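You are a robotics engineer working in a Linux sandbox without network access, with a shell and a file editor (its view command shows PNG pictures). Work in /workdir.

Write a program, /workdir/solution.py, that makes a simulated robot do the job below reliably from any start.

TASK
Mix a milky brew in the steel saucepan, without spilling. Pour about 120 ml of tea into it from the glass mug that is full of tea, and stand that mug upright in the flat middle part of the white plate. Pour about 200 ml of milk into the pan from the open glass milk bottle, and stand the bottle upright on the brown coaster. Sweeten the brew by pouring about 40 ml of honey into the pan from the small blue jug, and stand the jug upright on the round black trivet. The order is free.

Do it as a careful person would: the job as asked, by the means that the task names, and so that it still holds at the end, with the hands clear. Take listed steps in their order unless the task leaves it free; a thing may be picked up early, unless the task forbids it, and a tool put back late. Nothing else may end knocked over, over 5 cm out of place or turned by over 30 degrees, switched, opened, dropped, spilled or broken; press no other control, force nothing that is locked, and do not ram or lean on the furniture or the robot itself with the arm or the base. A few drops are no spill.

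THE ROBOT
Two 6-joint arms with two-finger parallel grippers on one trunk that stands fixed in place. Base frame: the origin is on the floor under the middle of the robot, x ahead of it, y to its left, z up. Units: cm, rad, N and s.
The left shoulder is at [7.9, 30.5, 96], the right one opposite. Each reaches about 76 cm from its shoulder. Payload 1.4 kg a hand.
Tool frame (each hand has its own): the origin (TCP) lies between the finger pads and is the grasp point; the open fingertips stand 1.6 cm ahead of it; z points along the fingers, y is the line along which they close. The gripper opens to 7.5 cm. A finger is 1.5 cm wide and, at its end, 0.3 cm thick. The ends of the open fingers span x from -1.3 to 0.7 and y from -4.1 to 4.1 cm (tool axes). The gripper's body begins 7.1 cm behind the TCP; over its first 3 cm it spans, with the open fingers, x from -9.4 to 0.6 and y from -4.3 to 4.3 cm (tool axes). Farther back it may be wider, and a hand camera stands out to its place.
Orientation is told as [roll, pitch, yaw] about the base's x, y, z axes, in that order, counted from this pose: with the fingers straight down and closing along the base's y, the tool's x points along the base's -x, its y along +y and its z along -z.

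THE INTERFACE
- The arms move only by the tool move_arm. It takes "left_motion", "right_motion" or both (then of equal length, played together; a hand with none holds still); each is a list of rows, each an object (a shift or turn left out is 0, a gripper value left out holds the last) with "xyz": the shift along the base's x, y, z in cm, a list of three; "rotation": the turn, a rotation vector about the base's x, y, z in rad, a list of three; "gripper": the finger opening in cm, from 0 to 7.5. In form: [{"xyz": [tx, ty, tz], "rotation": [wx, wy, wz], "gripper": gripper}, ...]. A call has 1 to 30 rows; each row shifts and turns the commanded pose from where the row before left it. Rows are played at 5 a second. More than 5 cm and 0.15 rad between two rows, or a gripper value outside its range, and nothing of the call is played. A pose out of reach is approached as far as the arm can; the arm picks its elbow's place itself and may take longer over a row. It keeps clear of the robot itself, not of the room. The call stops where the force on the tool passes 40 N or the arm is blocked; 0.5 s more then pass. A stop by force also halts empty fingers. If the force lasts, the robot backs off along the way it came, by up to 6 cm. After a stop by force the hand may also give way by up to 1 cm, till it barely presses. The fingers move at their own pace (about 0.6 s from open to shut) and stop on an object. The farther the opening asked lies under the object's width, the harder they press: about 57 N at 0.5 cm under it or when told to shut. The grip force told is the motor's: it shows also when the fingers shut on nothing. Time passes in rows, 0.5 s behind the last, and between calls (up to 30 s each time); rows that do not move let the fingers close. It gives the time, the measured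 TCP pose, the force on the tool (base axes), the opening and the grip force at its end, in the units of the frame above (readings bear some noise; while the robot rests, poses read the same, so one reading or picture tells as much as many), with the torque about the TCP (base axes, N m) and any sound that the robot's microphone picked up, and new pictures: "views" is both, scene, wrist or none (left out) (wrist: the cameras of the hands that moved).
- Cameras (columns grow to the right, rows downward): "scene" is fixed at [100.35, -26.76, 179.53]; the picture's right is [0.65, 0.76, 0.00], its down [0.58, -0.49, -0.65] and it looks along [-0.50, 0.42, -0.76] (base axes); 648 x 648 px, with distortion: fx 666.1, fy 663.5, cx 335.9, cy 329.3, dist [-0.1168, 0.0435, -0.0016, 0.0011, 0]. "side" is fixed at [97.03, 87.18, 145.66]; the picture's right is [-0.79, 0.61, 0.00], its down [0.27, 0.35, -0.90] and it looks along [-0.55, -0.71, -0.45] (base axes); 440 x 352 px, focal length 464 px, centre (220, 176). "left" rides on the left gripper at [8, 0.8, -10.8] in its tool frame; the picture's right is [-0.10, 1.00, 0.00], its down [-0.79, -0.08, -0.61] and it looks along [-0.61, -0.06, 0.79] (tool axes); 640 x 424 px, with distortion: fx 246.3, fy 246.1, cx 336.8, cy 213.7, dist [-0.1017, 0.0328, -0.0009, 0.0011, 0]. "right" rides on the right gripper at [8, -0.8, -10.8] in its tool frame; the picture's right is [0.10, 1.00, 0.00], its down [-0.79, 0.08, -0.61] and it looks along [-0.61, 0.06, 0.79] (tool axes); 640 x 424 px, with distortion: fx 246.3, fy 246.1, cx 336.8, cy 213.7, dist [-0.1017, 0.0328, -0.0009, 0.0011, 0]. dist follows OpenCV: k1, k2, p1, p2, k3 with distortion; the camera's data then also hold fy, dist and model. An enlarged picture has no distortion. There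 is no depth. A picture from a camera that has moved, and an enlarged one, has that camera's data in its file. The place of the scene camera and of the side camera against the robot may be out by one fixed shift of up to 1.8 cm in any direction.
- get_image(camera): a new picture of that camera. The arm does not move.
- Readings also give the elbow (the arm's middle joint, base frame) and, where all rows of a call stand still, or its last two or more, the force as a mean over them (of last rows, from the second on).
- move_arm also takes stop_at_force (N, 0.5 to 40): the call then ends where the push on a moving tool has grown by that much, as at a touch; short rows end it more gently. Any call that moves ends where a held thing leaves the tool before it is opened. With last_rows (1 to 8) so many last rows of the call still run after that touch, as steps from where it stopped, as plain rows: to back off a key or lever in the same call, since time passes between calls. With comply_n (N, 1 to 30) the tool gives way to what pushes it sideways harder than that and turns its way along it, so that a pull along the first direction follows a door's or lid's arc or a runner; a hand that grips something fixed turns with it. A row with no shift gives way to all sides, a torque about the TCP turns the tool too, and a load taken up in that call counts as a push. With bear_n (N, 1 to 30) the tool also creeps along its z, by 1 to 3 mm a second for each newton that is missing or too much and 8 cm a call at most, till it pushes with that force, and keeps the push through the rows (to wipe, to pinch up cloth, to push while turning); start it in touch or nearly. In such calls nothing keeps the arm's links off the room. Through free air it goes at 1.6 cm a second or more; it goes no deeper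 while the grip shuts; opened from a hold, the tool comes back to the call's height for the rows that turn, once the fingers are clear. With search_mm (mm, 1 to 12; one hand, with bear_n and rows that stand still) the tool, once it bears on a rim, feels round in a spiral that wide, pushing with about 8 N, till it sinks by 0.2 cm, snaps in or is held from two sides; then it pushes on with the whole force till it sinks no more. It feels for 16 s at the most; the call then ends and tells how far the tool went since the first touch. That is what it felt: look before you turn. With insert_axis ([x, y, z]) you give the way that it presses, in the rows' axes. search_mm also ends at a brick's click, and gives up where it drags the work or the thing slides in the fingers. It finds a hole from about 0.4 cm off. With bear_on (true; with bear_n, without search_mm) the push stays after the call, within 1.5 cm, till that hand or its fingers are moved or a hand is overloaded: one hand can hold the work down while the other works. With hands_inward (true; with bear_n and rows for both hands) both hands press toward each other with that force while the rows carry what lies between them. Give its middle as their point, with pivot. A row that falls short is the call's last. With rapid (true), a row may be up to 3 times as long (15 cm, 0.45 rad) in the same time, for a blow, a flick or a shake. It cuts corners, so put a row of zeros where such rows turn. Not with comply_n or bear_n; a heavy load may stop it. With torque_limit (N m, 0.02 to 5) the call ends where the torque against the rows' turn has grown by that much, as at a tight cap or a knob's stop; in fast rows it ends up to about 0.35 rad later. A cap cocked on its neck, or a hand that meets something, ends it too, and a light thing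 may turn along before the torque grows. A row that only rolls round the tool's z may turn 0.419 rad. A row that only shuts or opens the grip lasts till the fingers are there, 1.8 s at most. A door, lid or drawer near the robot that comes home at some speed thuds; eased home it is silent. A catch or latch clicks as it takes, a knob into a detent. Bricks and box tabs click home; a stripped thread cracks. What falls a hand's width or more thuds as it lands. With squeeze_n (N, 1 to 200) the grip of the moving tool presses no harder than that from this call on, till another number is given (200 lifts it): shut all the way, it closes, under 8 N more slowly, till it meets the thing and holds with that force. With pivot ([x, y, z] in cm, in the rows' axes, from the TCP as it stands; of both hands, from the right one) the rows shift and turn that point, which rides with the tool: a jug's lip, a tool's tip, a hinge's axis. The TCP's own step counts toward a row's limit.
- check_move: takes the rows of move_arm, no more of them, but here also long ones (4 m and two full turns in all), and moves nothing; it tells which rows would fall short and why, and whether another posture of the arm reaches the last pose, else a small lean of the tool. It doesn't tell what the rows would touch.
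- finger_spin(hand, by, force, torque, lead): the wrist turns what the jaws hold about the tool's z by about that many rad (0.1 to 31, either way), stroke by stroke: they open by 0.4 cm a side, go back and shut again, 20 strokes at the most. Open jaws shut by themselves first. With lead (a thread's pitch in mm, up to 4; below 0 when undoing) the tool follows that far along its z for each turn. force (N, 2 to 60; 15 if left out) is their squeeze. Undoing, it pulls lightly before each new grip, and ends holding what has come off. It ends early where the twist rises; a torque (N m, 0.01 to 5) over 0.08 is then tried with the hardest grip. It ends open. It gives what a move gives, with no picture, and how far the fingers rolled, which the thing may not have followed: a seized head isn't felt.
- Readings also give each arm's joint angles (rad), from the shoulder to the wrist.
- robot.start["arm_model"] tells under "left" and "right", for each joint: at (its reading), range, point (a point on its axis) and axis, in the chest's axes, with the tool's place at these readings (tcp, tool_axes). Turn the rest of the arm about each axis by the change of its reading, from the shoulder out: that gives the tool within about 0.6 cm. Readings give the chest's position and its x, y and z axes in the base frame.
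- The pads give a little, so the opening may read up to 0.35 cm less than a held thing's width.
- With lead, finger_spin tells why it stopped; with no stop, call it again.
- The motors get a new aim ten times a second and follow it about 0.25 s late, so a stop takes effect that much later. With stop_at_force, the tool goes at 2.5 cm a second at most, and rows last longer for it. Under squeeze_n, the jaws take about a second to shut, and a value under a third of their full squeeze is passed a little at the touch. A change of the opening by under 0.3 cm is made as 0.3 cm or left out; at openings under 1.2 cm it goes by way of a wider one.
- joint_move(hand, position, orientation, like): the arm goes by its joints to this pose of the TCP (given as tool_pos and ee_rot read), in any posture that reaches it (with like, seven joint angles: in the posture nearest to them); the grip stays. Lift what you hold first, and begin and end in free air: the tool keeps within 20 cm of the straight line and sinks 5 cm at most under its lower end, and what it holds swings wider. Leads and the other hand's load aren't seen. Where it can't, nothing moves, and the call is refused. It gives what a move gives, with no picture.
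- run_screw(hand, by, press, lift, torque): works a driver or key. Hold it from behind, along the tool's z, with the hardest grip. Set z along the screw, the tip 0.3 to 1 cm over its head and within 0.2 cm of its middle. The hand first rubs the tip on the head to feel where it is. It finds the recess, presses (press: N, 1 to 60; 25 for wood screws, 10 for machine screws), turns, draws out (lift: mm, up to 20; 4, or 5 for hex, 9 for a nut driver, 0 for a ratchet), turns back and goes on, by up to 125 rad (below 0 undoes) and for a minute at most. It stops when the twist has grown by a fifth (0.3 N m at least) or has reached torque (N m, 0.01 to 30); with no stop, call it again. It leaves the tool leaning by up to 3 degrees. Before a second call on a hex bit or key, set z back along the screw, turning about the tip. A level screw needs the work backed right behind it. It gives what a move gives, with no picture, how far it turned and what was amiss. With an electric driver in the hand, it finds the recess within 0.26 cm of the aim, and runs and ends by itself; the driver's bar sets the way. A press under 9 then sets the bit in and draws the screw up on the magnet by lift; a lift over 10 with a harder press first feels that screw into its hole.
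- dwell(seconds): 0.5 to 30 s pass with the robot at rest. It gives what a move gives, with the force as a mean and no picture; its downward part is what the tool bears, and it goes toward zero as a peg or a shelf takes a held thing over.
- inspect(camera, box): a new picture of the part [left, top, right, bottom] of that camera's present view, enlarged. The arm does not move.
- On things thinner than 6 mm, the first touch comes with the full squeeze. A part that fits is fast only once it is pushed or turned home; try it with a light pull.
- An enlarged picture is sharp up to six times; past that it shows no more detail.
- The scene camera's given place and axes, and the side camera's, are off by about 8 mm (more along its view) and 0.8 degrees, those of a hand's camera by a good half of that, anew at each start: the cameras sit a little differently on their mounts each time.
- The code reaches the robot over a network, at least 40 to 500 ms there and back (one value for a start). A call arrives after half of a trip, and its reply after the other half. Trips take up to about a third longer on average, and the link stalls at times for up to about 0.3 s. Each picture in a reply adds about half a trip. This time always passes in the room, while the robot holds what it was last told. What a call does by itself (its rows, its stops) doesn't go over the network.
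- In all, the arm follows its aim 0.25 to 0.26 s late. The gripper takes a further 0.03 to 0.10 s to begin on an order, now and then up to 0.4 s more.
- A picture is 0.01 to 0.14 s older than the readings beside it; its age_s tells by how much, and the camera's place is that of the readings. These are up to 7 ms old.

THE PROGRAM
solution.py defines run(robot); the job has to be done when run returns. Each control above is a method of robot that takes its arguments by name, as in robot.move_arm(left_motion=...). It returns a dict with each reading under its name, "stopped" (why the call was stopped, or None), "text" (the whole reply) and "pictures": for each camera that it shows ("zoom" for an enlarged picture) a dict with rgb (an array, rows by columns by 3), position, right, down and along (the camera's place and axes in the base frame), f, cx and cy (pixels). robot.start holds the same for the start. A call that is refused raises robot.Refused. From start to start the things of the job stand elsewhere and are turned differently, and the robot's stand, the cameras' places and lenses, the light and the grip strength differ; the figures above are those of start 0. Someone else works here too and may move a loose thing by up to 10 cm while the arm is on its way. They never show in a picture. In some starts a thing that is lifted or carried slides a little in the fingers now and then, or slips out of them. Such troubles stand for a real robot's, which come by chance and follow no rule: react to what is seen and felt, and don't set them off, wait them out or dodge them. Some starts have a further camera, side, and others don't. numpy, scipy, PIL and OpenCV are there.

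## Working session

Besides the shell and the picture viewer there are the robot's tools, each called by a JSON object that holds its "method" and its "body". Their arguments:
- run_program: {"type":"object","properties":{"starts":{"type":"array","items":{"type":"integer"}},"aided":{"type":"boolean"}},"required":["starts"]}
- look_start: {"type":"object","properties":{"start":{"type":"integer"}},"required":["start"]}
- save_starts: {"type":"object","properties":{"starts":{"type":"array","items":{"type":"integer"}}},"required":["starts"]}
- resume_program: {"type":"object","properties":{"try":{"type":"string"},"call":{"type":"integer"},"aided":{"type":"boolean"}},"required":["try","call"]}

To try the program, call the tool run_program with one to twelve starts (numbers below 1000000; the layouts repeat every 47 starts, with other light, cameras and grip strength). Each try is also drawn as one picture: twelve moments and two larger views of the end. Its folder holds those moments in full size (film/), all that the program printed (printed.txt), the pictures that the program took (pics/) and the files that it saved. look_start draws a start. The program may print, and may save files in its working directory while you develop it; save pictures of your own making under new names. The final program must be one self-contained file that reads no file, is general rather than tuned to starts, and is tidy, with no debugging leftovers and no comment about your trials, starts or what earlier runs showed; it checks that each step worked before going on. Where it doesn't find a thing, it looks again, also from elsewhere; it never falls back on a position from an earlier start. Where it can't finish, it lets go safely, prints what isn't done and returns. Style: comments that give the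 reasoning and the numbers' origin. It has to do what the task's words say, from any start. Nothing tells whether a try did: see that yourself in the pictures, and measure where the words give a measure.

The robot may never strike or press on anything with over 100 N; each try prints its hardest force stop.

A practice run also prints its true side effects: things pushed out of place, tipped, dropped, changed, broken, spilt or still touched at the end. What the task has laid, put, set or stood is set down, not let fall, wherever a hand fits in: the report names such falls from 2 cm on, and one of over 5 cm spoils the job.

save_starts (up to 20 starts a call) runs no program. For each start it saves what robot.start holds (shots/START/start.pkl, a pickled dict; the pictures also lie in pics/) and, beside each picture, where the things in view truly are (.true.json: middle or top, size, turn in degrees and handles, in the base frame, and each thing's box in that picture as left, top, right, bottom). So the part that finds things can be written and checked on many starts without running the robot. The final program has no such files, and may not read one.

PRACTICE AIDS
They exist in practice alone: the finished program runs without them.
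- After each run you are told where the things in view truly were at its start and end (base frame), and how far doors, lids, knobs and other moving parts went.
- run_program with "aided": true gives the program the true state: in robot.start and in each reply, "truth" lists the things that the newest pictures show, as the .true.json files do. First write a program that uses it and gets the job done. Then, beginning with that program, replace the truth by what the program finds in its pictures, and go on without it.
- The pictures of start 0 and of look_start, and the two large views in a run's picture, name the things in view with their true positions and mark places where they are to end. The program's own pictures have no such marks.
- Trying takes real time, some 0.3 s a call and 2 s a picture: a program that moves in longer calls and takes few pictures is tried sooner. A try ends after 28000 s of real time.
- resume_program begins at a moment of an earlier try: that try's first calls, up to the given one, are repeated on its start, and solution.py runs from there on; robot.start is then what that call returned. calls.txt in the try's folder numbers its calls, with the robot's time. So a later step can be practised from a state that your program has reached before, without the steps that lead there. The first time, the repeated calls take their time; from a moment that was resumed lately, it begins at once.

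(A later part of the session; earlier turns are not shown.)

```bash
cd /workdir; mkdir -p dev viz; cat > dev/common.py <<'E'
import pickle, json, numpy as np, os
def load(s):
    return pickle.load(open(f'/workdir/shots/{s}/start.pkl','rb'))
def truth(s):
    T={}
    for c in ['scene','side','left','right']:
        p=f'/workdir/shots/{s}/pics/000_{c}.true.json'
        if not os.path.exists(p): continue
        for t in json.load(open(p))['things']:
            k=t['name']+('_top' if 'top' in t else '')
            T.setdefault(k,dict(t))
            if 'box' in t: T[k]['box_'+c]=t['box']
    return T
E
cd dev; python3 - <<'E'
from common import *
for s in range(60):
    T=truth(s); d=load(s)
    def f(n):
        t=T.get(n)
        if t is None: return n+' NONE'
        c=t.get('centre',t.get('top'))
        return f"({c[0]:.0f},{c[1]:.0f},{t['yaw']:.0f})"
    print(s, 'mug',f('glass mug'),'pan',f('steel saucepan'),'bot',f('glass milk bottle'),'jug',f('milk jug'),'pl',f('white plate'),'co',f('coaster'),'tr',f('trivet_top'), 'z',T['glass mug']['foot_top_z'][0], d['chest position'][2])
for s in range(0,60):
    T=truth(s); d=load(s)
    print(s,[T[n]['size'] for n in ['glass mug','steel saucepan','glass milk bottle','milk jug','white plate','coaster','trivet_top']], d['pictures']['scene']['position'], d['pictures']['side']['position'], d['left_tool_pos'], d['right_tool_pos'])
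E
```

```text
0 mug (51,6,-135) pan (57,16,-90) bot (62,47,92) jug (40,23,63) pl (45,-16,-97) co (46,53,-179) tr (70,2,-90) z 90.0 96.01
1 mug (51,-14,-135) pan (57,-4,-90) bot (52,38,-1) jug (38,-11,-98) pl (47,-38,-100) co (40,28,-175) tr (77,-12,87) z 90.0 96.0
2 mug (51,-4,-135) pan (57,6,-90) bot (66,31,99) jug (40,17,78) pl (49,-21,-90) co (42,32,96) tr (70,-8,-90) z 90.0 95.99
3 mug (46,6,-135) pan (52,16,-90) bot (63,45,-9) jug (34,27,73) pl (40,-22,-16) co (39,57,-25) tr (65,2,-90) z 90.0 95.99
4 mug (56,11,-135) pan (62,21,-90) bot (60,58,71) jug (44,31,115) pl (54,-12,-3) co (45,49,-102) tr (75,7,-90) z 90.0 96.0
5 mug (51,-4,-135) pan (57,6,-90) bot (47,45,-62) jug (41,5,-110) pl (45,-28,-142) co (40,23,-100) tr (70,-8,-90) z 90.0 96.0
6 mug (51,6,-135) pan (57,16,-90) bot (56,53,-27) jug (40,20,105) pl (49,-11,-90) co (43,49,108) tr (70,2,-90) z 90.0 95.99
7 mug (51,-4,-135) pan (57,6,-90) bot (51,47,129) jug (42,13,80) pl (47,-27,69) co (50,33,-13) tr (70,-8,-90) z 90.0 96.02
8 mug (51,-24,-135) pan (57,-14,-90) bot (40,14,174) jug (39,-10,70) pl (49,-41,-90) co (46,27,-68) tr (70,-28,-90) z 90.0 96.01
9 mug (51,11,-135) pan (57,21,-90) bot (56,62,2) jug (39,26,93) pl (47,-12,165) co (41,62,28) tr (70,7,-90) z 90.0 96.02
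10 mug (51,-4,-135) pan (57,6,-90) bot (48,45,-175) jug (39,15,115) pl (49,-28,174) co (41,32,-107) tr (70,-8,-90) z 90.0 95.99
11 mug (56,11,-135) pan (62,21,-90) bot (59,49,93) jug (43,30,-81) pl (52,-16,12) co (45,47,-106) tr (75,7,-90) z 90.0 95.99
12 mug (56,6,-135) pan (62,16,-90) bot (63,47,179) jug (43,20,-90) pl (54,-11,-90) co (52,50,19) tr (75,2,-90) z 90.0 95.98
13 mug (51,6,-135) pan (57,16,-90) bot (63,46,173) jug (40,28,78) pl (47,-18,-85) co (49,58,11) tr (70,2,-90) z 90.0 95.98
14 mug (56,1,-135) pan (62,11,-90) bot (60,48,-50) jug (44,19,-76) pl (54,-23,-91) co (44,44,-81) tr (75,-3,-90) z 90.0 96.0
15 mug (51,6,-135) pan (57,16,-90) bot (55,48,-153) jug (41,15,-110) pl (48,-19,-170) co (42,58,-170) tr (70,2,-90) z 90.0 96.01
16 mug (51,1,-135) pan (57,11,-90) bot (57,42,99) jug (41,10,-110) pl (46,-25,66) co (42,52,76) tr (70,-3,-90) z 90.0 96.0
17 mug (51,-24,-135) pan (57,-14,-90) bot (66,10,15) jug (40,-8,-101) pl (49,-41,-90) co (39,19,-101) tr (70,-28,-90) z 90.0 95.98
18 mug (56,1,-135) pan (62,11,-90) bot (60,39,17) jug (45,18,-103) pl (51,-23,98) co (46,49,-105) tr (75,-3,-90) z 90.0 96.0
19 mug (51,6,-135) pan (57,16,-90) bot (56,42,-108) jug (41,21,69) pl (43,-19,-79) co (41,48,93) tr (70,2,-90) z 90.0 96.01
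20 mug (51,-4,-135) pan (57,6,-90) bot (46,47,-1) jug (41,5,-110) pl (45,-28,-166) co (41,24,4) tr (70,-8,-90) z 90.0 95.99
21 mug (51,6,-135) pan (57,16,-90) bot (68,42,-23) jug (39,23,-83) pl (49,-15,-88) co (45,56,-141) tr (70,2,-90) z 90.0 95.98
22 mug (51,6,-135) pan (57,16,-90) bot (53,55,-5) jug (41,15,-110) pl (49,-11,-90) co (41,50,125) tr (70,2,-90) z 90.0 95.99
23 mug (51,-14,-135) pan (57,-4,-90) bot (54,27,-137) jug (41,-5,-110) pl (49,-31,-90) co (39,36,-178) tr (70,-18,-90) z 90.0 96.01
24 mug (51,1,-135) pan (57,11,-90) bot (56,38,114) jug (39,21,92) pl (45,-24,119) co (43,46,-13) tr (70,-3,-90) z 90.0 96.0
25 mug (51,-24,-135) pan (57,-14,-90) bot (65,12,-17) jug (41,-15,-110) pl (48,-45,176) co (49,27,-31) tr (70,-28,-90) z 90.0 96.0
26 mug (51,6,-135) pan (57,16,-90) bot (51,53,76) jug (42,20,-85) pl (45,-15,-86) co (39,48,173) tr (70,2,-90) z 90.0 96.0
27 mug (51,6,-135) pan (57,16,-90) bot (57,58,28) jug (39,29,100) pl (49,-11,-90) co (41,55,-71) tr (70,2,-90) z 90.0 96.0
28 mug (46,-29,-135) pan (52,-19,-90) bot (41,22,-61) jug (35,-17,-2) pl (44,-46,-90) co (43,9,-117) tr (65,-33,-90) z 90.0 95.99
29 mug (51,-4,-135) pan (57,6,-90) bot (41,31,42) jug (41,5,-110) pl (43,-30,-10) co (50,47,-179) tr (70,-8,-90) z 90.0 96.01
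30 mug (51,11,-135) pan (57,21,-90) bot (56,55,155) jug (41,20,-110) pl (45,-16,-32) co (40,50,166) tr (70,7,-90) z 90.0 96.0
31 mug (51,11,-135) pan (57,21,-90) bot (53,52,87) jug (41,20,-110) pl (48,-14,-178) co (40,57,101) tr (70,7,-90) z 90.0 95.99
32 mug (51,-4,-135) pan (57,6,-90) bot (53,39,-74) jug (41,5,-110) pl (46,-31,130) co (40,22,111) tr (70,-8,-90) z 90.0 96.01
33 mug (51,11,-135) pan (57,21,-90) bot (57,56,-25) jug (40,28,-116) pl (45,-13,103) co (41,62,31) tr (70,7,-90) z 90.0 95.99
34 mug (51,6,-135) pan (57,16,-90) bot (64,43,-170) jug (41,27,-85) pl (43,-20,5) co (48,44,1) tr (70,2,-90) z 90.0 96.01
35 mug (56,11,-135) pan (62,21,-90) bot (67,48,-96) jug (44,28,90) pl (54,-6,-90) co (45,56,-76) tr (75,7,-90) z 90.0 96.01
36 mug (51,-4,-135) pan (57,6,-90) bot (58,37,-135) jug (40,8,0) pl (47,-30,91) co (39,28,-97) tr (70,-8,-90) z 90.0 96.02
37 mug (51,-4,-135) pan (57,6,-90) bot (54,44,-117) jug (42,11,-86) pl (44,-30,-94) co (40,30,-179) tr (70,-8,-90) z 90.0 96.01
38 mug (51,-4,-135) pan (57,6,-90) bot (55,44,54) jug (40,20,93) pl (48,-33,100) co (40,48,-80) tr (70,-8,-90) z 90.0 96.01
39 mug (46,-29,-135) pan (52,-19,-90) bot (52,9,168) jug (36,-20,-110) pl (39,-54,20) co (35,21,-166) tr (72,-25,-178) z 90.0 95.99
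40 mug (51,6,-135) pan (57,16,-90) bot (54,57,150) jug (41,15,-110) pl (46,-19,98) co (41,56,158) tr (70,2,-90) z 90.0 96.01
41 mug (51,1,-135) pan (57,11,-90) bot (47,40,-88) jug (41,10,-110) pl (49,-16,-90) co (46,52,-67) tr (77,1,88) z 90.0 96.01
42 mug (51,-14,-135) pan (57,-4,-90) bot (55,37,-30) jug (42,4,-84) pl (49,-31,-90) co (41,30,84) tr (70,-18,-90) z 90.0 95.98
43 mug (51,11,-135) pan (57,21,-90) bot (54,50,9) jug (40,27,78) pl (44,-15,-72) co (40,54,-66) tr (70,7,-90) z 90.0 95.99
44 mug (56,6,-135) pan (62,16,-90) bot (60,50,-53) jug (44,24,-71) pl (52,-16,-9) co (47,48,-76) tr (75,2,-90) z 90.0 96.0
45 mug (51,6,-135) pan (57,16,-90) bot (58,43,155) jug (40,20,-169) pl (46,-20,-160) co (39,55,0) tr (70,2,-90) z 90.0 96.01
46 mug (51,-24,-135) pan (57,-14,-90) bot (48,25,74) jug (40,-10,-102) pl (50,-46,89) co (42,13,160) tr (70,-28,-90) z 90.0 95.99
47 mug (51,6,-135) pan (57,16,-90) bot (62,47,92) jug (40,23,63) pl (45,-16,-97) co (46,53,-179) tr (70,2,-90) z 90.0 96.0
48 mug (51,-14,-135) pan (57,-4,-90) bot (52,38,-1) jug (38,-11,-98) pl (47,-38,-100) co (40,28,-175) tr (77,-12,87) z 90.0 96.0
49 mug (51,-4,-135) pan (57,6,-90) bot (66,31,99) jug (40,17,78) pl (49,-21,-90) co (42,32,96) tr (70,-8,-90) z 90.0 96.01
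50 mug (46,6,-135) pan (52,16,-90) bot (63,45,-9) jug (34,27,73) pl (40,-22,-16) co (39,57,-25) tr (65,2,-90) z 90.0 96.02
51 mug (56,11,-135) pan (62,21,-90) bot (60,58,71) jug (44,31,115) pl (54,-12,-3) co (45,49,-102) tr (75,7,-90) z 90.0 96.0
52 mug (51,-4,-135) pan (57,6,-90) bot (47,45,-62) jug (41,5,-110) pl (45,-28,-142) co (40,23,-100) tr (70,-8,-90) z 90.0 95.99
53 mug (51,6,-135) pan (57,16,-90) bot (56,53,-27) jug (40,20,105) pl (49,-11,-90) co (43,49,108) tr (70,2,-90) z 90.0 96.01
54 mug (51,-4,-135) pan (57,6,-90) bot (51,47,129) jug (42,13,80) pl (47,-27,69) co (50,33,-13) tr (70,-8,-90) z 90.0 96.01
55 mug (51,-24,-135) pan (57,-14,-90) bot (40,14,174) jug (39,-10,70) pl (49,-41,-90) co (46,27,-68) tr (70,-28,-90) z 90.0 96.0
56 mug (51,11,-135) pan (57,21,-90) bot (56,62,2) jug (39,26,93) pl (47,-12,165) co (41,62,28) tr (70,7,-90) z 90.0 96.02
57 mug (51,-4,-135) pan (57,6,-90) bot (48,45,-175) jug (39,15,115) pl (49,-28,174) co (41,32,-107) tr (70,-8,-90) z 90.0 96.0
58 mug (56,11,-135) pan (62,21,-90) bot (59,49,93) jug (43,30,-81) pl (52,-16,12) co (45,47,-106) tr (75,7,-90) z 90.0 96.0
59 mug (56,6,-135) pan (62,16,-90) bot (63,47,179) jug (43,20,-90) pl (54,-11,-90) co (52,50,19) tr (75,2,-90) z 90.0 96.01
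0 [[10.4, 8.0, 12.1], [37.2, 18.8, 12.4], [7.2, 7.2, 18.8], [11.5, 7.5, 10.0], [20.0, 20.0, 1.9], [10.0, 10.0, 0.6], [11.6, 11.6]] [100.35 -26.76 179.53] [ 97.03  87.18 145.66] [29.17, 37.74, 88.45] [30.58, -29.96, 88.42]
1 [[10.4, 8.0, 12.1], [37.2, 18.8, 12.4], [7.2, 7.2, 18.8], [11.5, 7.5, 10.0], [20.0, 20.0, 1.9], [10.0, 10.0, 0.6], [11.6, 11.6]] [ 60.31 -64.28 173.79] [ 71.78  81.97 136.47] [30.62, 29.82, 88.51] [30.71, -30.22, 88.43]
2 [[10.4, 8.0, 12.1], [37.2, 18.8, 12.4], [7.2, 7.2, 18.8], [11.5, 7.5, 10.0], [20.0, 20.0, 1.9], [10.0, 10.0, 0.6], [11.6, 11.6]] [ 52.71 -48.2  178.93] [  72.7  -107.03  151.97] [30.65, 30.29, 88.43] [30.75, -29.94, 88.43]
3 [[10.4, 8.0, 12.1], [37.2, 18.8, 12.4], [7.2, 7.2, 18.8], [11.5, 7.5, 10.0], [20.0, 20.0, 1.9], [10.0, 10.0, 0.6], [11.6, 11.6]] [ 79.44 -61.95 223.64] [ 69.23 -83.19 148.18] [30.73, 30.12, 103.29] [23.65, -46.28, 103.46]
4 [[10.4, 8.0, 12.1], [37.2, 18.8, 12.4], [7.2, 7.2, 18.8], [11.5, 7.5, 10.0], [20.0, 20.0, 1.9], [10.0, 10.0, 0.6], [11.6, 11.6]] [ 45.17  98.41 164.1 ] [ 94.96 101.93 130.39] [30.61, 29.99, 88.54] [30.71, -29.85, 88.44]
5 [[10.4, 8.0, 12.1], [37.2, 18.8, 12.4], [7.2, 7.2, 18.8], [11.5, 7.5, 10.0], [20.0, 20.0, 1.9], [10.0, 10.0, 0.6], [11.6, 11.6]] [  5.21   1.42 148.55] [ 87.68  81.98 147.77] [30.78, 30.24, 88.46] [29.39, -37.61, 88.45]
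6 [[10.4, 8.0, 12.1], [37.2, 18.8, 12.4], [7.2, 7.2, 18.8], [11.5, 7.5, 10.0], [20.0, 20.0, 1.9], [10.0, 10.0, 0.6], [11.6, 11.6]] [ 56.26 -42.11 186.93] [ 80.06 -70.51 139.38] [29.3, 37.86, 88.53] [30.36, -30.02, 88.43]
7 [[10.4, 8.0, 12.1], [37.2, 18.8, 12.4], [7.2, 7.2, 18.8], [11.5, 7.5, 10.0], [20.0, 20.0, 1.9], [10.0, 10.0, 0.6], [11.6, 11.6]] [ 99.66  35.14 183.62] [ 79.35 129.65 134.96] [30.56, 30.12, 88.43] [30.59, -29.96, 88.42]
8 [[10.4, 8.0, 12.1], [37.2, 18.8, 12.4], [7.2, 7.2, 18.8], [11.5, 7.5, 10.0], [20.0, 20.0, 1.9], [10.0, 10.0, 0.6], [11.6, 11.6]] [ 94.3  -59.07 164.19] [ 77.13  71.43 139.64] [30.68, 29.93, 88.54] [30.59, -30.2, 88.47]
9 [[10.4, 8.0, 12.1], [37.2, 18.8, 12.4], [7.2, 7.2, 18.8], [11.5, 7.5, 10.0], [20.0, 20.0, 1.9], [10.0, 10.0, 0.6], [11.6, 11.6]] [ 53.07 -49.94 181.38] [  68.9  -106.25  152.39] [29.11, 37.66, 88.43] [30.55, -30.04, 88.43]
10 [[10.4, 8.0, 12.1], [37.2, 18.8, 12.4], [7.2, 7.2, 18.8], [11.5, 7.5, 10.0], [20.0, 20.0, 1.9], [10.0, 10.0, 0.6], [11.6, 11.6]] [ 94.79  49.51 173.19] [ 76.1  -73.49 131.6 ] [30.59, 29.96, 88.52] [30.69, -30.25, 88.46]
11 [[10.4, 8.0, 12.1], [37.2, 18.8, 12.4], [7.2, 7.2, 18.8], [11.5, 7.5, 10.0], [20.0, 20.0, 1.9], [10.0, 10.0, 0.6], [11.6, 11.6]] [ 84.69  64.34 180.7 ] [ 32.18 132.96 148.56] [29.96, 24.37, 88.51] [30.69, -29.75, 88.45]
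12 [[10.4, 8.0, 12.1], [37.2, 18.8, 12.4], [7.2, 7.2, 18.8], [11.5, 7.5, 10.0], [20.0, 20.0, 1.9], [10.0, 10.0, 0.6], [11.6, 11.6]] [ 82.66 -42.92 183.82] [ 68.55 131.59 162.63] [30.61, 29.96, 88.53] [30.71, -29.92, 88.47]
13 [[10.4, 8.0, 12.1], [37.2, 18.8, 12.4], [7.2, 7.2, 18.8], [11.5, 7.5, 10.0], [20.0, 20.0, 1.9], [10.0, 10.0, 0.6], [11.6, 11.6]] [ 93.33 -25.61 188.08] [ 42.09 -73.73 147.37] [29.15, 37.72, 88.42] [30.61, -30.0, 88.4]
14 [[10.4, 8.0, 12.1], [37.2, 18.8, 12.4], [7.2, 7.2, 18.8], [11.5, 7.5, 10.0], [20.0, 20.0, 1.9], [10.0, 10.0, 0.6], [11.6, 11.6]] [ 52.81 -55.54 176.28] [  63.68 -152.21  148.76] [30.65, 30.22, 88.46] [30.6, -30.22, 88.39]
15 [[10.4, 8.0, 12.1], [37.2, 18.8, 12.4], [7.2, 7.2, 18.8], [11.5, 7.5, 10.0], [20.0, 20.0, 1.9], [10.0, 10.0, 0.6], [11.6, 11.6]] [ 13.88 -60.72 212.05] [ 98.52  89.36 146.83] [30.59, 30.05, 88.48] [30.7, -29.98, 88.43]
16 [[10.4, 8.0, 12.1], [37.2, 18.8, 12.4], [7.2, 7.2, 18.8], [11.5, 7.5, 10.0], [20.0, 20.0, 1.9], [10.0, 10.0, 0.6], [11.6, 11.6]] [ 98.47 -40.22 165.5 ] [100.3   83.25 135.24] [30.62, 30.0, 88.52] [30.01, -24.59, 88.43]
17 [[10.4, 8.0, 12.1], [37.2, 18.8, 12.4], [7.2, 7.2, 18.8], [11.5, 7.5, 10.0], [20.0, 20.0, 1.9], [10.0, 10.0, 0.6], [11.6, 11.6]] [ 83.39  28.59 182.48] [ 72.48 -88.06 137.78] [30.7, 30.25, 88.46] [30.29, -30.21, 88.43]
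18 [[10.4, 8.0, 12.1], [37.2, 18.8, 12.4], [7.2, 7.2, 18.8], [11.5, 7.5, 10.0], [20.0, 20.0, 1.9], [10.0, 10.0, 0.6], [11.6, 11.6]] [ 74.31 -56.13 172.01] [ 79.13  98.1  136.7 ] [30.8, 30.25, 88.59] [30.75, -30.0, 88.46]
19 [[10.4, 8.0, 12.1], [37.2, 18.8, 12.4], [7.2, 7.2, 18.8], [11.5, 7.5, 10.0], [20.0, 20.0, 1.9], [10.0, 10.0, 0.6], [11.6, 11.6]] [ 56.98  30.46 203.05] [-45.83 113.56 207.01] [30.46, 29.81, 88.4] [29.14, -37.74, 88.4]
20 [[10.4, 8.0, 12.1], [37.2, 18.8, 12.4], [7.2, 7.2, 18.8], [11.5, 7.5, 10.0], [20.0, 20.0, 1.9], [10.0, 10.0, 0.6], [11.6, 11.6]] [ 54.82 -70.42 165.62] [ 45.27  29.1  203.03] [30.62, 29.78, 88.47] [29.03, -37.53, 88.43]
21 [[10.4, 8.0, 12.1], [37.2, 18.8, 12.4], [7.2, 7.2, 18.8], [11.5, 7.5, 10.0], [20.0, 20.0, 1.9], [10.0, 10.0, 0.6], [11.6, 11.6]] [ 86.05 -35.74 183.48] [  71.   -106.85  152.41] [29.34, 37.72, 88.49] [30.58, -30.01, 88.42]
22 [[10.4, 8.0, 12.1], [37.2, 18.8, 12.4], [7.2, 7.2, 18.8], [11.5, 7.5, 10.0], [20.0, 20.0, 1.9], [10.0, 10.0, 0.6], [11.6, 11.6]] [ 96.62 -34.83 174.81] [ 73.26 -73.37 134.88] [30.24, 30.23, 88.78] [30.3, -30.06, 88.41]
23 [[10.4, 8.0, 12.1], [37.2, 18.8, 12.4], [7.2, 7.2, 18.8], [11.5, 7.5, 10.0], [20.0, 20.0, 1.9], [10.0, 10.0, 0.6], [11.6, 11.6]] [ 16.55  54.45 176.86] [ 37.68 151.77 176.92] [29.92, 24.41, 88.5] [30.64, -29.81, 88.45]
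24 [[10.4, 8.0, 12.1], [37.2, 18.8, 12.4], [7.2, 7.2, 18.8], [11.5, 7.5, 10.0], [20.0, 20.0, 1.9], [10.0, 10.0, 0.6], [11.6, 11.6]] [  6.23  59.21 171.98] [ 59.1   94.52 133.73] [29.24, 37.72, 88.52] [29.95, -24.63, 88.42]
25 [[10.4, 8.0, 12.1], [37.2, 18.8, 12.4], [7.2, 7.2, 18.8], [11.5, 7.5, 10.0], [20.0, 20.0, 1.9], [10.0, 10.0, 0.6], [11.6, 11.6]] [ 48.18  71.   155.56] [ 72.97 -89.75 146.62] [30.68, 30.12, 88.53] [30.62, -30.25, 88.47]
26 [[10.4, 8.0, 12.1], [37.2, 18.8, 12.4], [7.2, 7.2, 18.8], [11.5, 7.5, 10.0], [20.0, 20.0, 1.9], [10.0, 10.0, 0.6], [11.6, 11.6]] [ 43.22  88.5  166.83] [100.1  117.54 163.15] [29.28, 37.82, 88.5] [30.56, -29.97, 88.43]
27 [[10.4, 8.0, 12.1], [37.2, 18.8, 12.4], [7.2, 7.2, 18.8], [11.5, 7.5, 10.0], [20.0, 20.0, 1.9], [10.0, 10.0, 0.6], [11.6, 11.6]] [ 68.07 -59.66 166.46] [ 57.75 108.16 138.28] [23.64, 46.25, 103.42] [30.5, -30.03, 88.4]
28 [[10.4, 8.0, 12.1], [37.2, 18.8, 12.4], [7.2, 7.2, 18.8], [11.5, 7.5, 10.0], [20.0, 20.0, 1.9], [10.0, 10.0, 0.6], [11.6, 11.6]] [ 38.53 -87.03 161.61] [ 90.78  64.13 137.25] [29.96, 24.64, 103.35] [23.71, -46.25, 103.44]
29 [[10.4, 8.0, 12.1], [37.2, 18.8, 12.4], [7.2, 7.2, 18.8], [11.5, 7.5, 10.0], [20.0, 20.0, 1.9], [10.0, 10.0, 0.6], [11.6, 11.6]] [ 99.06  24.53 189.54] [ 73.19  91.06 137.88] [30.62, 29.75, 103.33] [23.51, -46.05, 103.41]
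30 [[10.4, 8.0, 12.1], [37.2, 18.8, 12.4], [7.2, 7.2, 18.8], [11.5, 7.5, 10.0], [20.0, 20.0, 1.9], [10.0, 10.0, 0.6], [11.6, 11.6]] [ 73.28  64.75 187.49] [ 43.75 102.06 149.16] [29.46, 37.63, 88.47] [30.67, -29.98, 88.41]
31 [[10.4, 8.0, 12.1], [37.2, 18.8, 12.4], [7.2, 7.2, 18.8], [11.5, 7.5, 10.0], [20.0, 20.0, 1.9], [10.0, 10.0, 0.6], [11.6, 11.6]] [ -0.22  50.23 186.83] [  65.83 -108.31  146.92] [29.21, 37.77, 88.45] [30.7, -29.97, 88.44]
32 [[10.4, 8.0, 12.1], [37.2, 18.8, 12.4], [7.2, 7.2, 18.8], [11.5, 7.5, 10.0], [20.0, 20.0, 1.9], [10.0, 10.0, 0.6], [11.6, 11.6]] [  4.76 -57.07 211.08] [  61.71 -157.61  137.23] [30.63, 30.02, 88.57] [30.72, -29.82, 88.44]
33 [[10.4, 8.0, 12.1], [37.2, 18.8, 12.4], [7.2, 7.2, 18.8], [11.5, 7.5, 10.0], [20.0, 20.0, 1.9], [10.0, 10.0, 0.6], [11.6, 11.6]] [ 97.82 -48.05 162.63] [  62.63 -104.26  160.19] [23.64, 46.28, 103.44] [30.67, -29.96, 88.44]
34 [[10.4, 8.0, 12.1], [37.2, 18.8, 12.4], [7.2, 7.2, 18.8], [11.5, 7.5, 10.0], [20.0, 20.0, 1.9], [10.0, 10.0, 0.6], [11.6, 11.6]] [ 76.89  66.4  178.19] [ 68.04 128.58 147.37] [23.64, 46.3, 103.46] [29.42, -37.65, 88.46]
35 [[10.4, 8.0, 12.1], [37.2, 18.8, 12.4], [7.2, 7.2, 18.8], [11.5, 7.5, 10.0], [20.0, 20.0, 1.9], [10.0, 10.0, 0.6], [11.6, 11.6]] [-10.82  96.87 194.88] [ 51.26 -77.4  140.22] [30.6, 30.0, 88.42] [30.59, -30.24, 88.39]
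36 [[10.4, 8.0, 12.1], [37.2, 18.8, 12.4], [7.2, 7.2, 18.8], [11.5, 7.5, 10.0], [20.0, 20.0, 1.9], [10.0, 10.0, 0.6], [11.6, 11.6]] [  5.53   0.53 148.88] [ 83.36 -70.04 133.7 ] [30.57, 30.04, 88.46] [30.7, -29.94, 88.44]
37 [[10.4, 8.0, 12.1], [37.2, 18.8, 12.4], [7.2, 7.2, 18.8], [11.5, 7.5, 10.0], [20.0, 20.0, 1.9], [10.0, 10.0, 0.6], [11.6, 11.6]] [ -7.95  59.06 215.5 ] [ 59.3   92.38 136.8 ] [30.56, 30.0, 103.31] [23.83, -46.18, 103.46]
38 [[10.4, 8.0, 12.1], [37.2, 18.8, 12.4], [7.2, 7.2, 18.8], [11.5, 7.5, 10.0], [20.0, 20.0, 1.9], [10.0, 10.0, 0.6], [11.6, 11.6]] [ 38.83  65.62 183.2 ] [ 87.77 -69.02 144.52] [29.21, 37.87, 88.55] [30.64, -30.01, 88.43]
39 [[10.4, 8.0, 12.1], [37.2, 18.8, 12.4], [7.2, 7.2, 18.8], [11.5, 7.5, 10.0], [20.0, 20.0, 1.9], [10.0, 10.0, 0.6], [11.6, 11.6]] [ 37.27 -89.8  175.4 ] [ 85.94  67.21 145.4 ] [30.55, 30.1, 103.23] [23.68, -46.33, 103.44]
40 [[10.4, 8.0, 12.1], [37.2, 18.8, 12.4], [7.2, 7.2, 18.8], [11.5, 7.5, 10.0], [20.0, 20.0, 1.9], [10.0, 10.0, 0.6], [11.6, 11.6]] [ 57.11  70.73 189.13] [ 60.22 -77.08 130.01] [30.66, 29.97, 88.53] [30.63, -30.04, 88.46]
41 [[10.4, 8.0, 12.1], [37.2, 18.8, 12.4], [7.2, 7.2, 18.8], [11.5, 7.5, 10.0], [20.0, 20.0, 1.9], [10.0, 10.0, 0.6], [11.6, 11.6]] [-14.32  76.08 204.84] [ 57.43  25.97 206.11] [30.62, 29.88, 88.54] [30.6, -29.99, 88.46]
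42 [[10.4, 8.0, 12.1], [37.2, 18.8, 12.4], [7.2, 7.2, 18.8], [11.5, 7.5, 10.0], [20.0, 20.0, 1.9], [10.0, 10.0, 0.6], [11.6, 11.6]] [ 41.96 -73.61 151.85] [ 95.95 -98.33 156.89] [30.6, 29.97, 88.51] [30.63, -29.79, 88.45]
43 [[10.4, 8.0, 12.1], [37.2, 18.8, 12.4], [7.2, 7.2, 18.8], [11.5, 7.5, 10.0], [20.0, 20.0, 1.9], [10.0, 10.0, 0.6], [11.6, 11.6]] [ 75.53 -35.65 185.81] [ 93.79  94.03 131.4 ] [29.08, 37.76, 88.47] [30.7, -29.93, 88.42]
44 [[10.4, 8.0, 12.1], [37.2, 18.8, 12.4], [7.2, 7.2, 18.8], [11.5, 7.5, 10.0], [20.0, 20.0, 1.9], [10.0, 10.0, 0.6], [11.6, 11.6]] [ 51.15 -96.51 181.45] [   0.49 -185.43  191.47] [29.99, 24.62, 88.49] [30.8, -29.92, 88.52]
45 [[10.4, 8.0, 12.1], [37.2, 18.8, 12.4], [7.2, 7.2, 18.8], [11.5, 7.5, 10.0], [20.0, 20.0, 1.9], [10.0, 10.0, 0.6], [11.6, 11.6]] [ 84.75  53.17 187.4 ] [ 45.26   0.77 204.29] [28.89, 37.49, 88.93] [30.77, -30.02, 88.49]
46 [[10.4, 8.0, 12.1], [37.2, 18.8, 12.4], [7.2, 7.2, 18.8], [11.5, 7.5, 10.0], [20.0, 20.0, 1.9], [10.0, 10.0, 0.6], [11.6, 11.6]] [ 73.82  54.17 169.56] [  88.11 -125.4   140.6 ] [30.63, 30.1, 88.54] [30.59, -29.92, 88.41]
47 [[10.4, 8.0, 12.1], [37.2, 18.8, 12.4], [7.2, 7.2, 18.8], [11.5, 7.5, 10.0], [20.0, 20.0, 1.9], [10.0, 10.0, 0.6], [11.6, 11.6]] [  9.37  51.32 188.01] [ 39.77 -74.45 144.74] [29.22, 37.61, 88.46] [30.52, -30.04, 88.41]
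48 [[10.4, 8.0, 12.1], [37.2, 18.8, 12.4], [7.2, 7.2, 18.8], [11.5, 7.5, 10.0], [20.0, 20.0, 1.9], [10.0, 10.0, 0.6], [11.6, 11.6]] [  43.   -101.37  184.92] [ 78.27 -85.04 123.45] [30.57, 29.99, 88.46] [30.7, -29.82, 88.44]
49 [[10.4, 8.0, 12.1], [37.2, 18.8, 12.4], [7.2, 7.2, 18.8], [11.5, 7.5, 10.0], [20.0, 20.0, 1.9], [10.0, 10.0, 0.6], [11.6, 11.6]] [ 93.57  59.08 154.86] [ 49.28 -74.84 145.32] [30.7, 29.75, 88.45] [30.76, -29.8, 88.46]
50 [[10.4, 8.0, 12.1], [37.2, 18.8, 12.4], [7.2, 7.2, 18.8], [11.5, 7.5, 10.0], [20.0, 20.0, 1.9], [10.0, 10.0, 0.6], [11.6, 11.6]] [ 92.51 -47.07 181.68] [ 77.42 100.99 135.39] [30.8, 29.76, 103.31] [23.62, -46.29, 103.46]
51 [[10.4, 8.0, 12.1], [37.2, 18.8, 12.4], [7.2, 7.2, 18.8], [11.5, 7.5, 10.0], [20.0, 20.0, 1.9], [10.0, 10.0, 0.6], [11.6, 11.6]] [ 72.19  97.69 214.18] [ 87.85 -70.37 139.13] [30.6, 30.0, 88.46] [30.66, -30.25, 88.39]
52 [[10.4, 8.0, 12.1], [37.2, 18.8, 12.4], [7.2, 7.2, 18.8], [11.5, 7.5, 10.0], [20.0, 20.0, 1.9], [10.0, 10.0, 0.6], [11.6, 11.6]] [  4.28   1.69 147.44] [  63.91 -118.25  139.63] [30.8, 30.06, 88.48] [29.32, -37.89, 88.43]
53 [[10.4, 8.0, 12.1], [37.2, 18.8, 12.4], [7.2, 7.2, 18.8], [11.5, 7.5, 10.0], [20.0, 20.0, 1.9], [10.0, 10.0, 0.6], [11.6, 11.6]] [ 52.75 -69.45 155.76] [ 96.85  92.95 127.47] [29.28, 37.87, 88.49] [30.33, -30.01, 88.45]
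54 [[10.4, 8.0, 12.1], [37.2, 18.8, 12.4], [7.2, 7.2, 18.8], [11.5, 7.5, 10.0], [20.0, 20.0, 1.9], [10.0, 10.0, 0.6], [11.6, 11.6]] [ 15.61  54.84 181.79] [ 41.48 -79.21 133.42] [30.54, 29.82, 88.41] [30.56, -29.87, 88.42]
55 [[10.4, 8.0, 12.1], [37.2, 18.8, 12.4], [7.2, 7.2, 18.8], [11.5, 7.5, 10.0], [20.0, 20.0, 1.9], [10.0, 10.0, 0.6], [11.6, 11.6]] [ 85.86 -70.26 158.76] [ 98.19  63.7  125.1 ] [30.69, 30.21, 88.53] [30.59, -29.81, 88.5]
56 [[10.4, 8.0, 12.1], [37.2, 18.8, 12.4], [7.2, 7.2, 18.8], [11.5, 7.5, 10.0], [20.0, 20.0, 1.9], [10.0, 10.0, 0.6], [11.6, 11.6]] [ 80.56 -78.71 196.06] [ 90.45 102.89 139.28] [29.31, 37.8, 88.59] [30.48, -29.98, 88.41]
57 [[10.4, 8.0, 12.1], [37.2, 18.8, 12.4], [7.2, 7.2, 18.8], [11.5, 7.5, 10.0], [20.0, 20.0, 1.9], [10.0, 10.0, 0.6], [11.6, 11.6]] [ 68.97  93.88 197.57] [ 52.52 -76.58 138.25] [30.5, 29.77, 88.43] [30.75, -30.04, 88.42]
58 [[10.4, 8.0, 12.1], [37.2, 18.8, 12.4], [7.2, 7.2, 18.8], [11.5, 7.5, 10.0], [20.0, 20.0, 1.9], [10.0, 10.0, 0.6], [11.6, 11.6]] [ 58.93  91.39 159.21] [ 85.47 -71.61 138.56] [30.0, 24.38, 88.51] [30.67, -30.22, 88.43]
59 [[10.4, 8.0, 12.1], [37.2, 18.8, 12.4], [7.2, 7.2, 18.8], [11.5, 7.5, 10.0], [20.0, 20.0, 1.9], [10.0, 10.0, 0.6], [11.6, 11.6]] [ 55.96 -55.61 178.44] [ 66.56 -81.23 126.92] [30.53, 29.98, 88.54] [30.7, -30.03, 88.48]
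```

```bash
cd /workdir/dev; python3 - <<'E'
from common import *
import cv2
for k in range(4):
    ims=[]
    for s in range(k*9,k*9+9):
        im=load(s)['pictures']['scene']['rgb'][:,:,::-1].copy()
        im=cv2.resize(im,(648,648))
        cv2.putText(im,str(s),(10,30),0,1,(0,255,0),2)
        ims.append(im)
    M=np.vstack([np.hstack(ims[i*3:i*3+3]) for i in range(3)])
    cv2.imwrite(f'../viz/m{k}.png',M)
E
```

```text
(no output)
```

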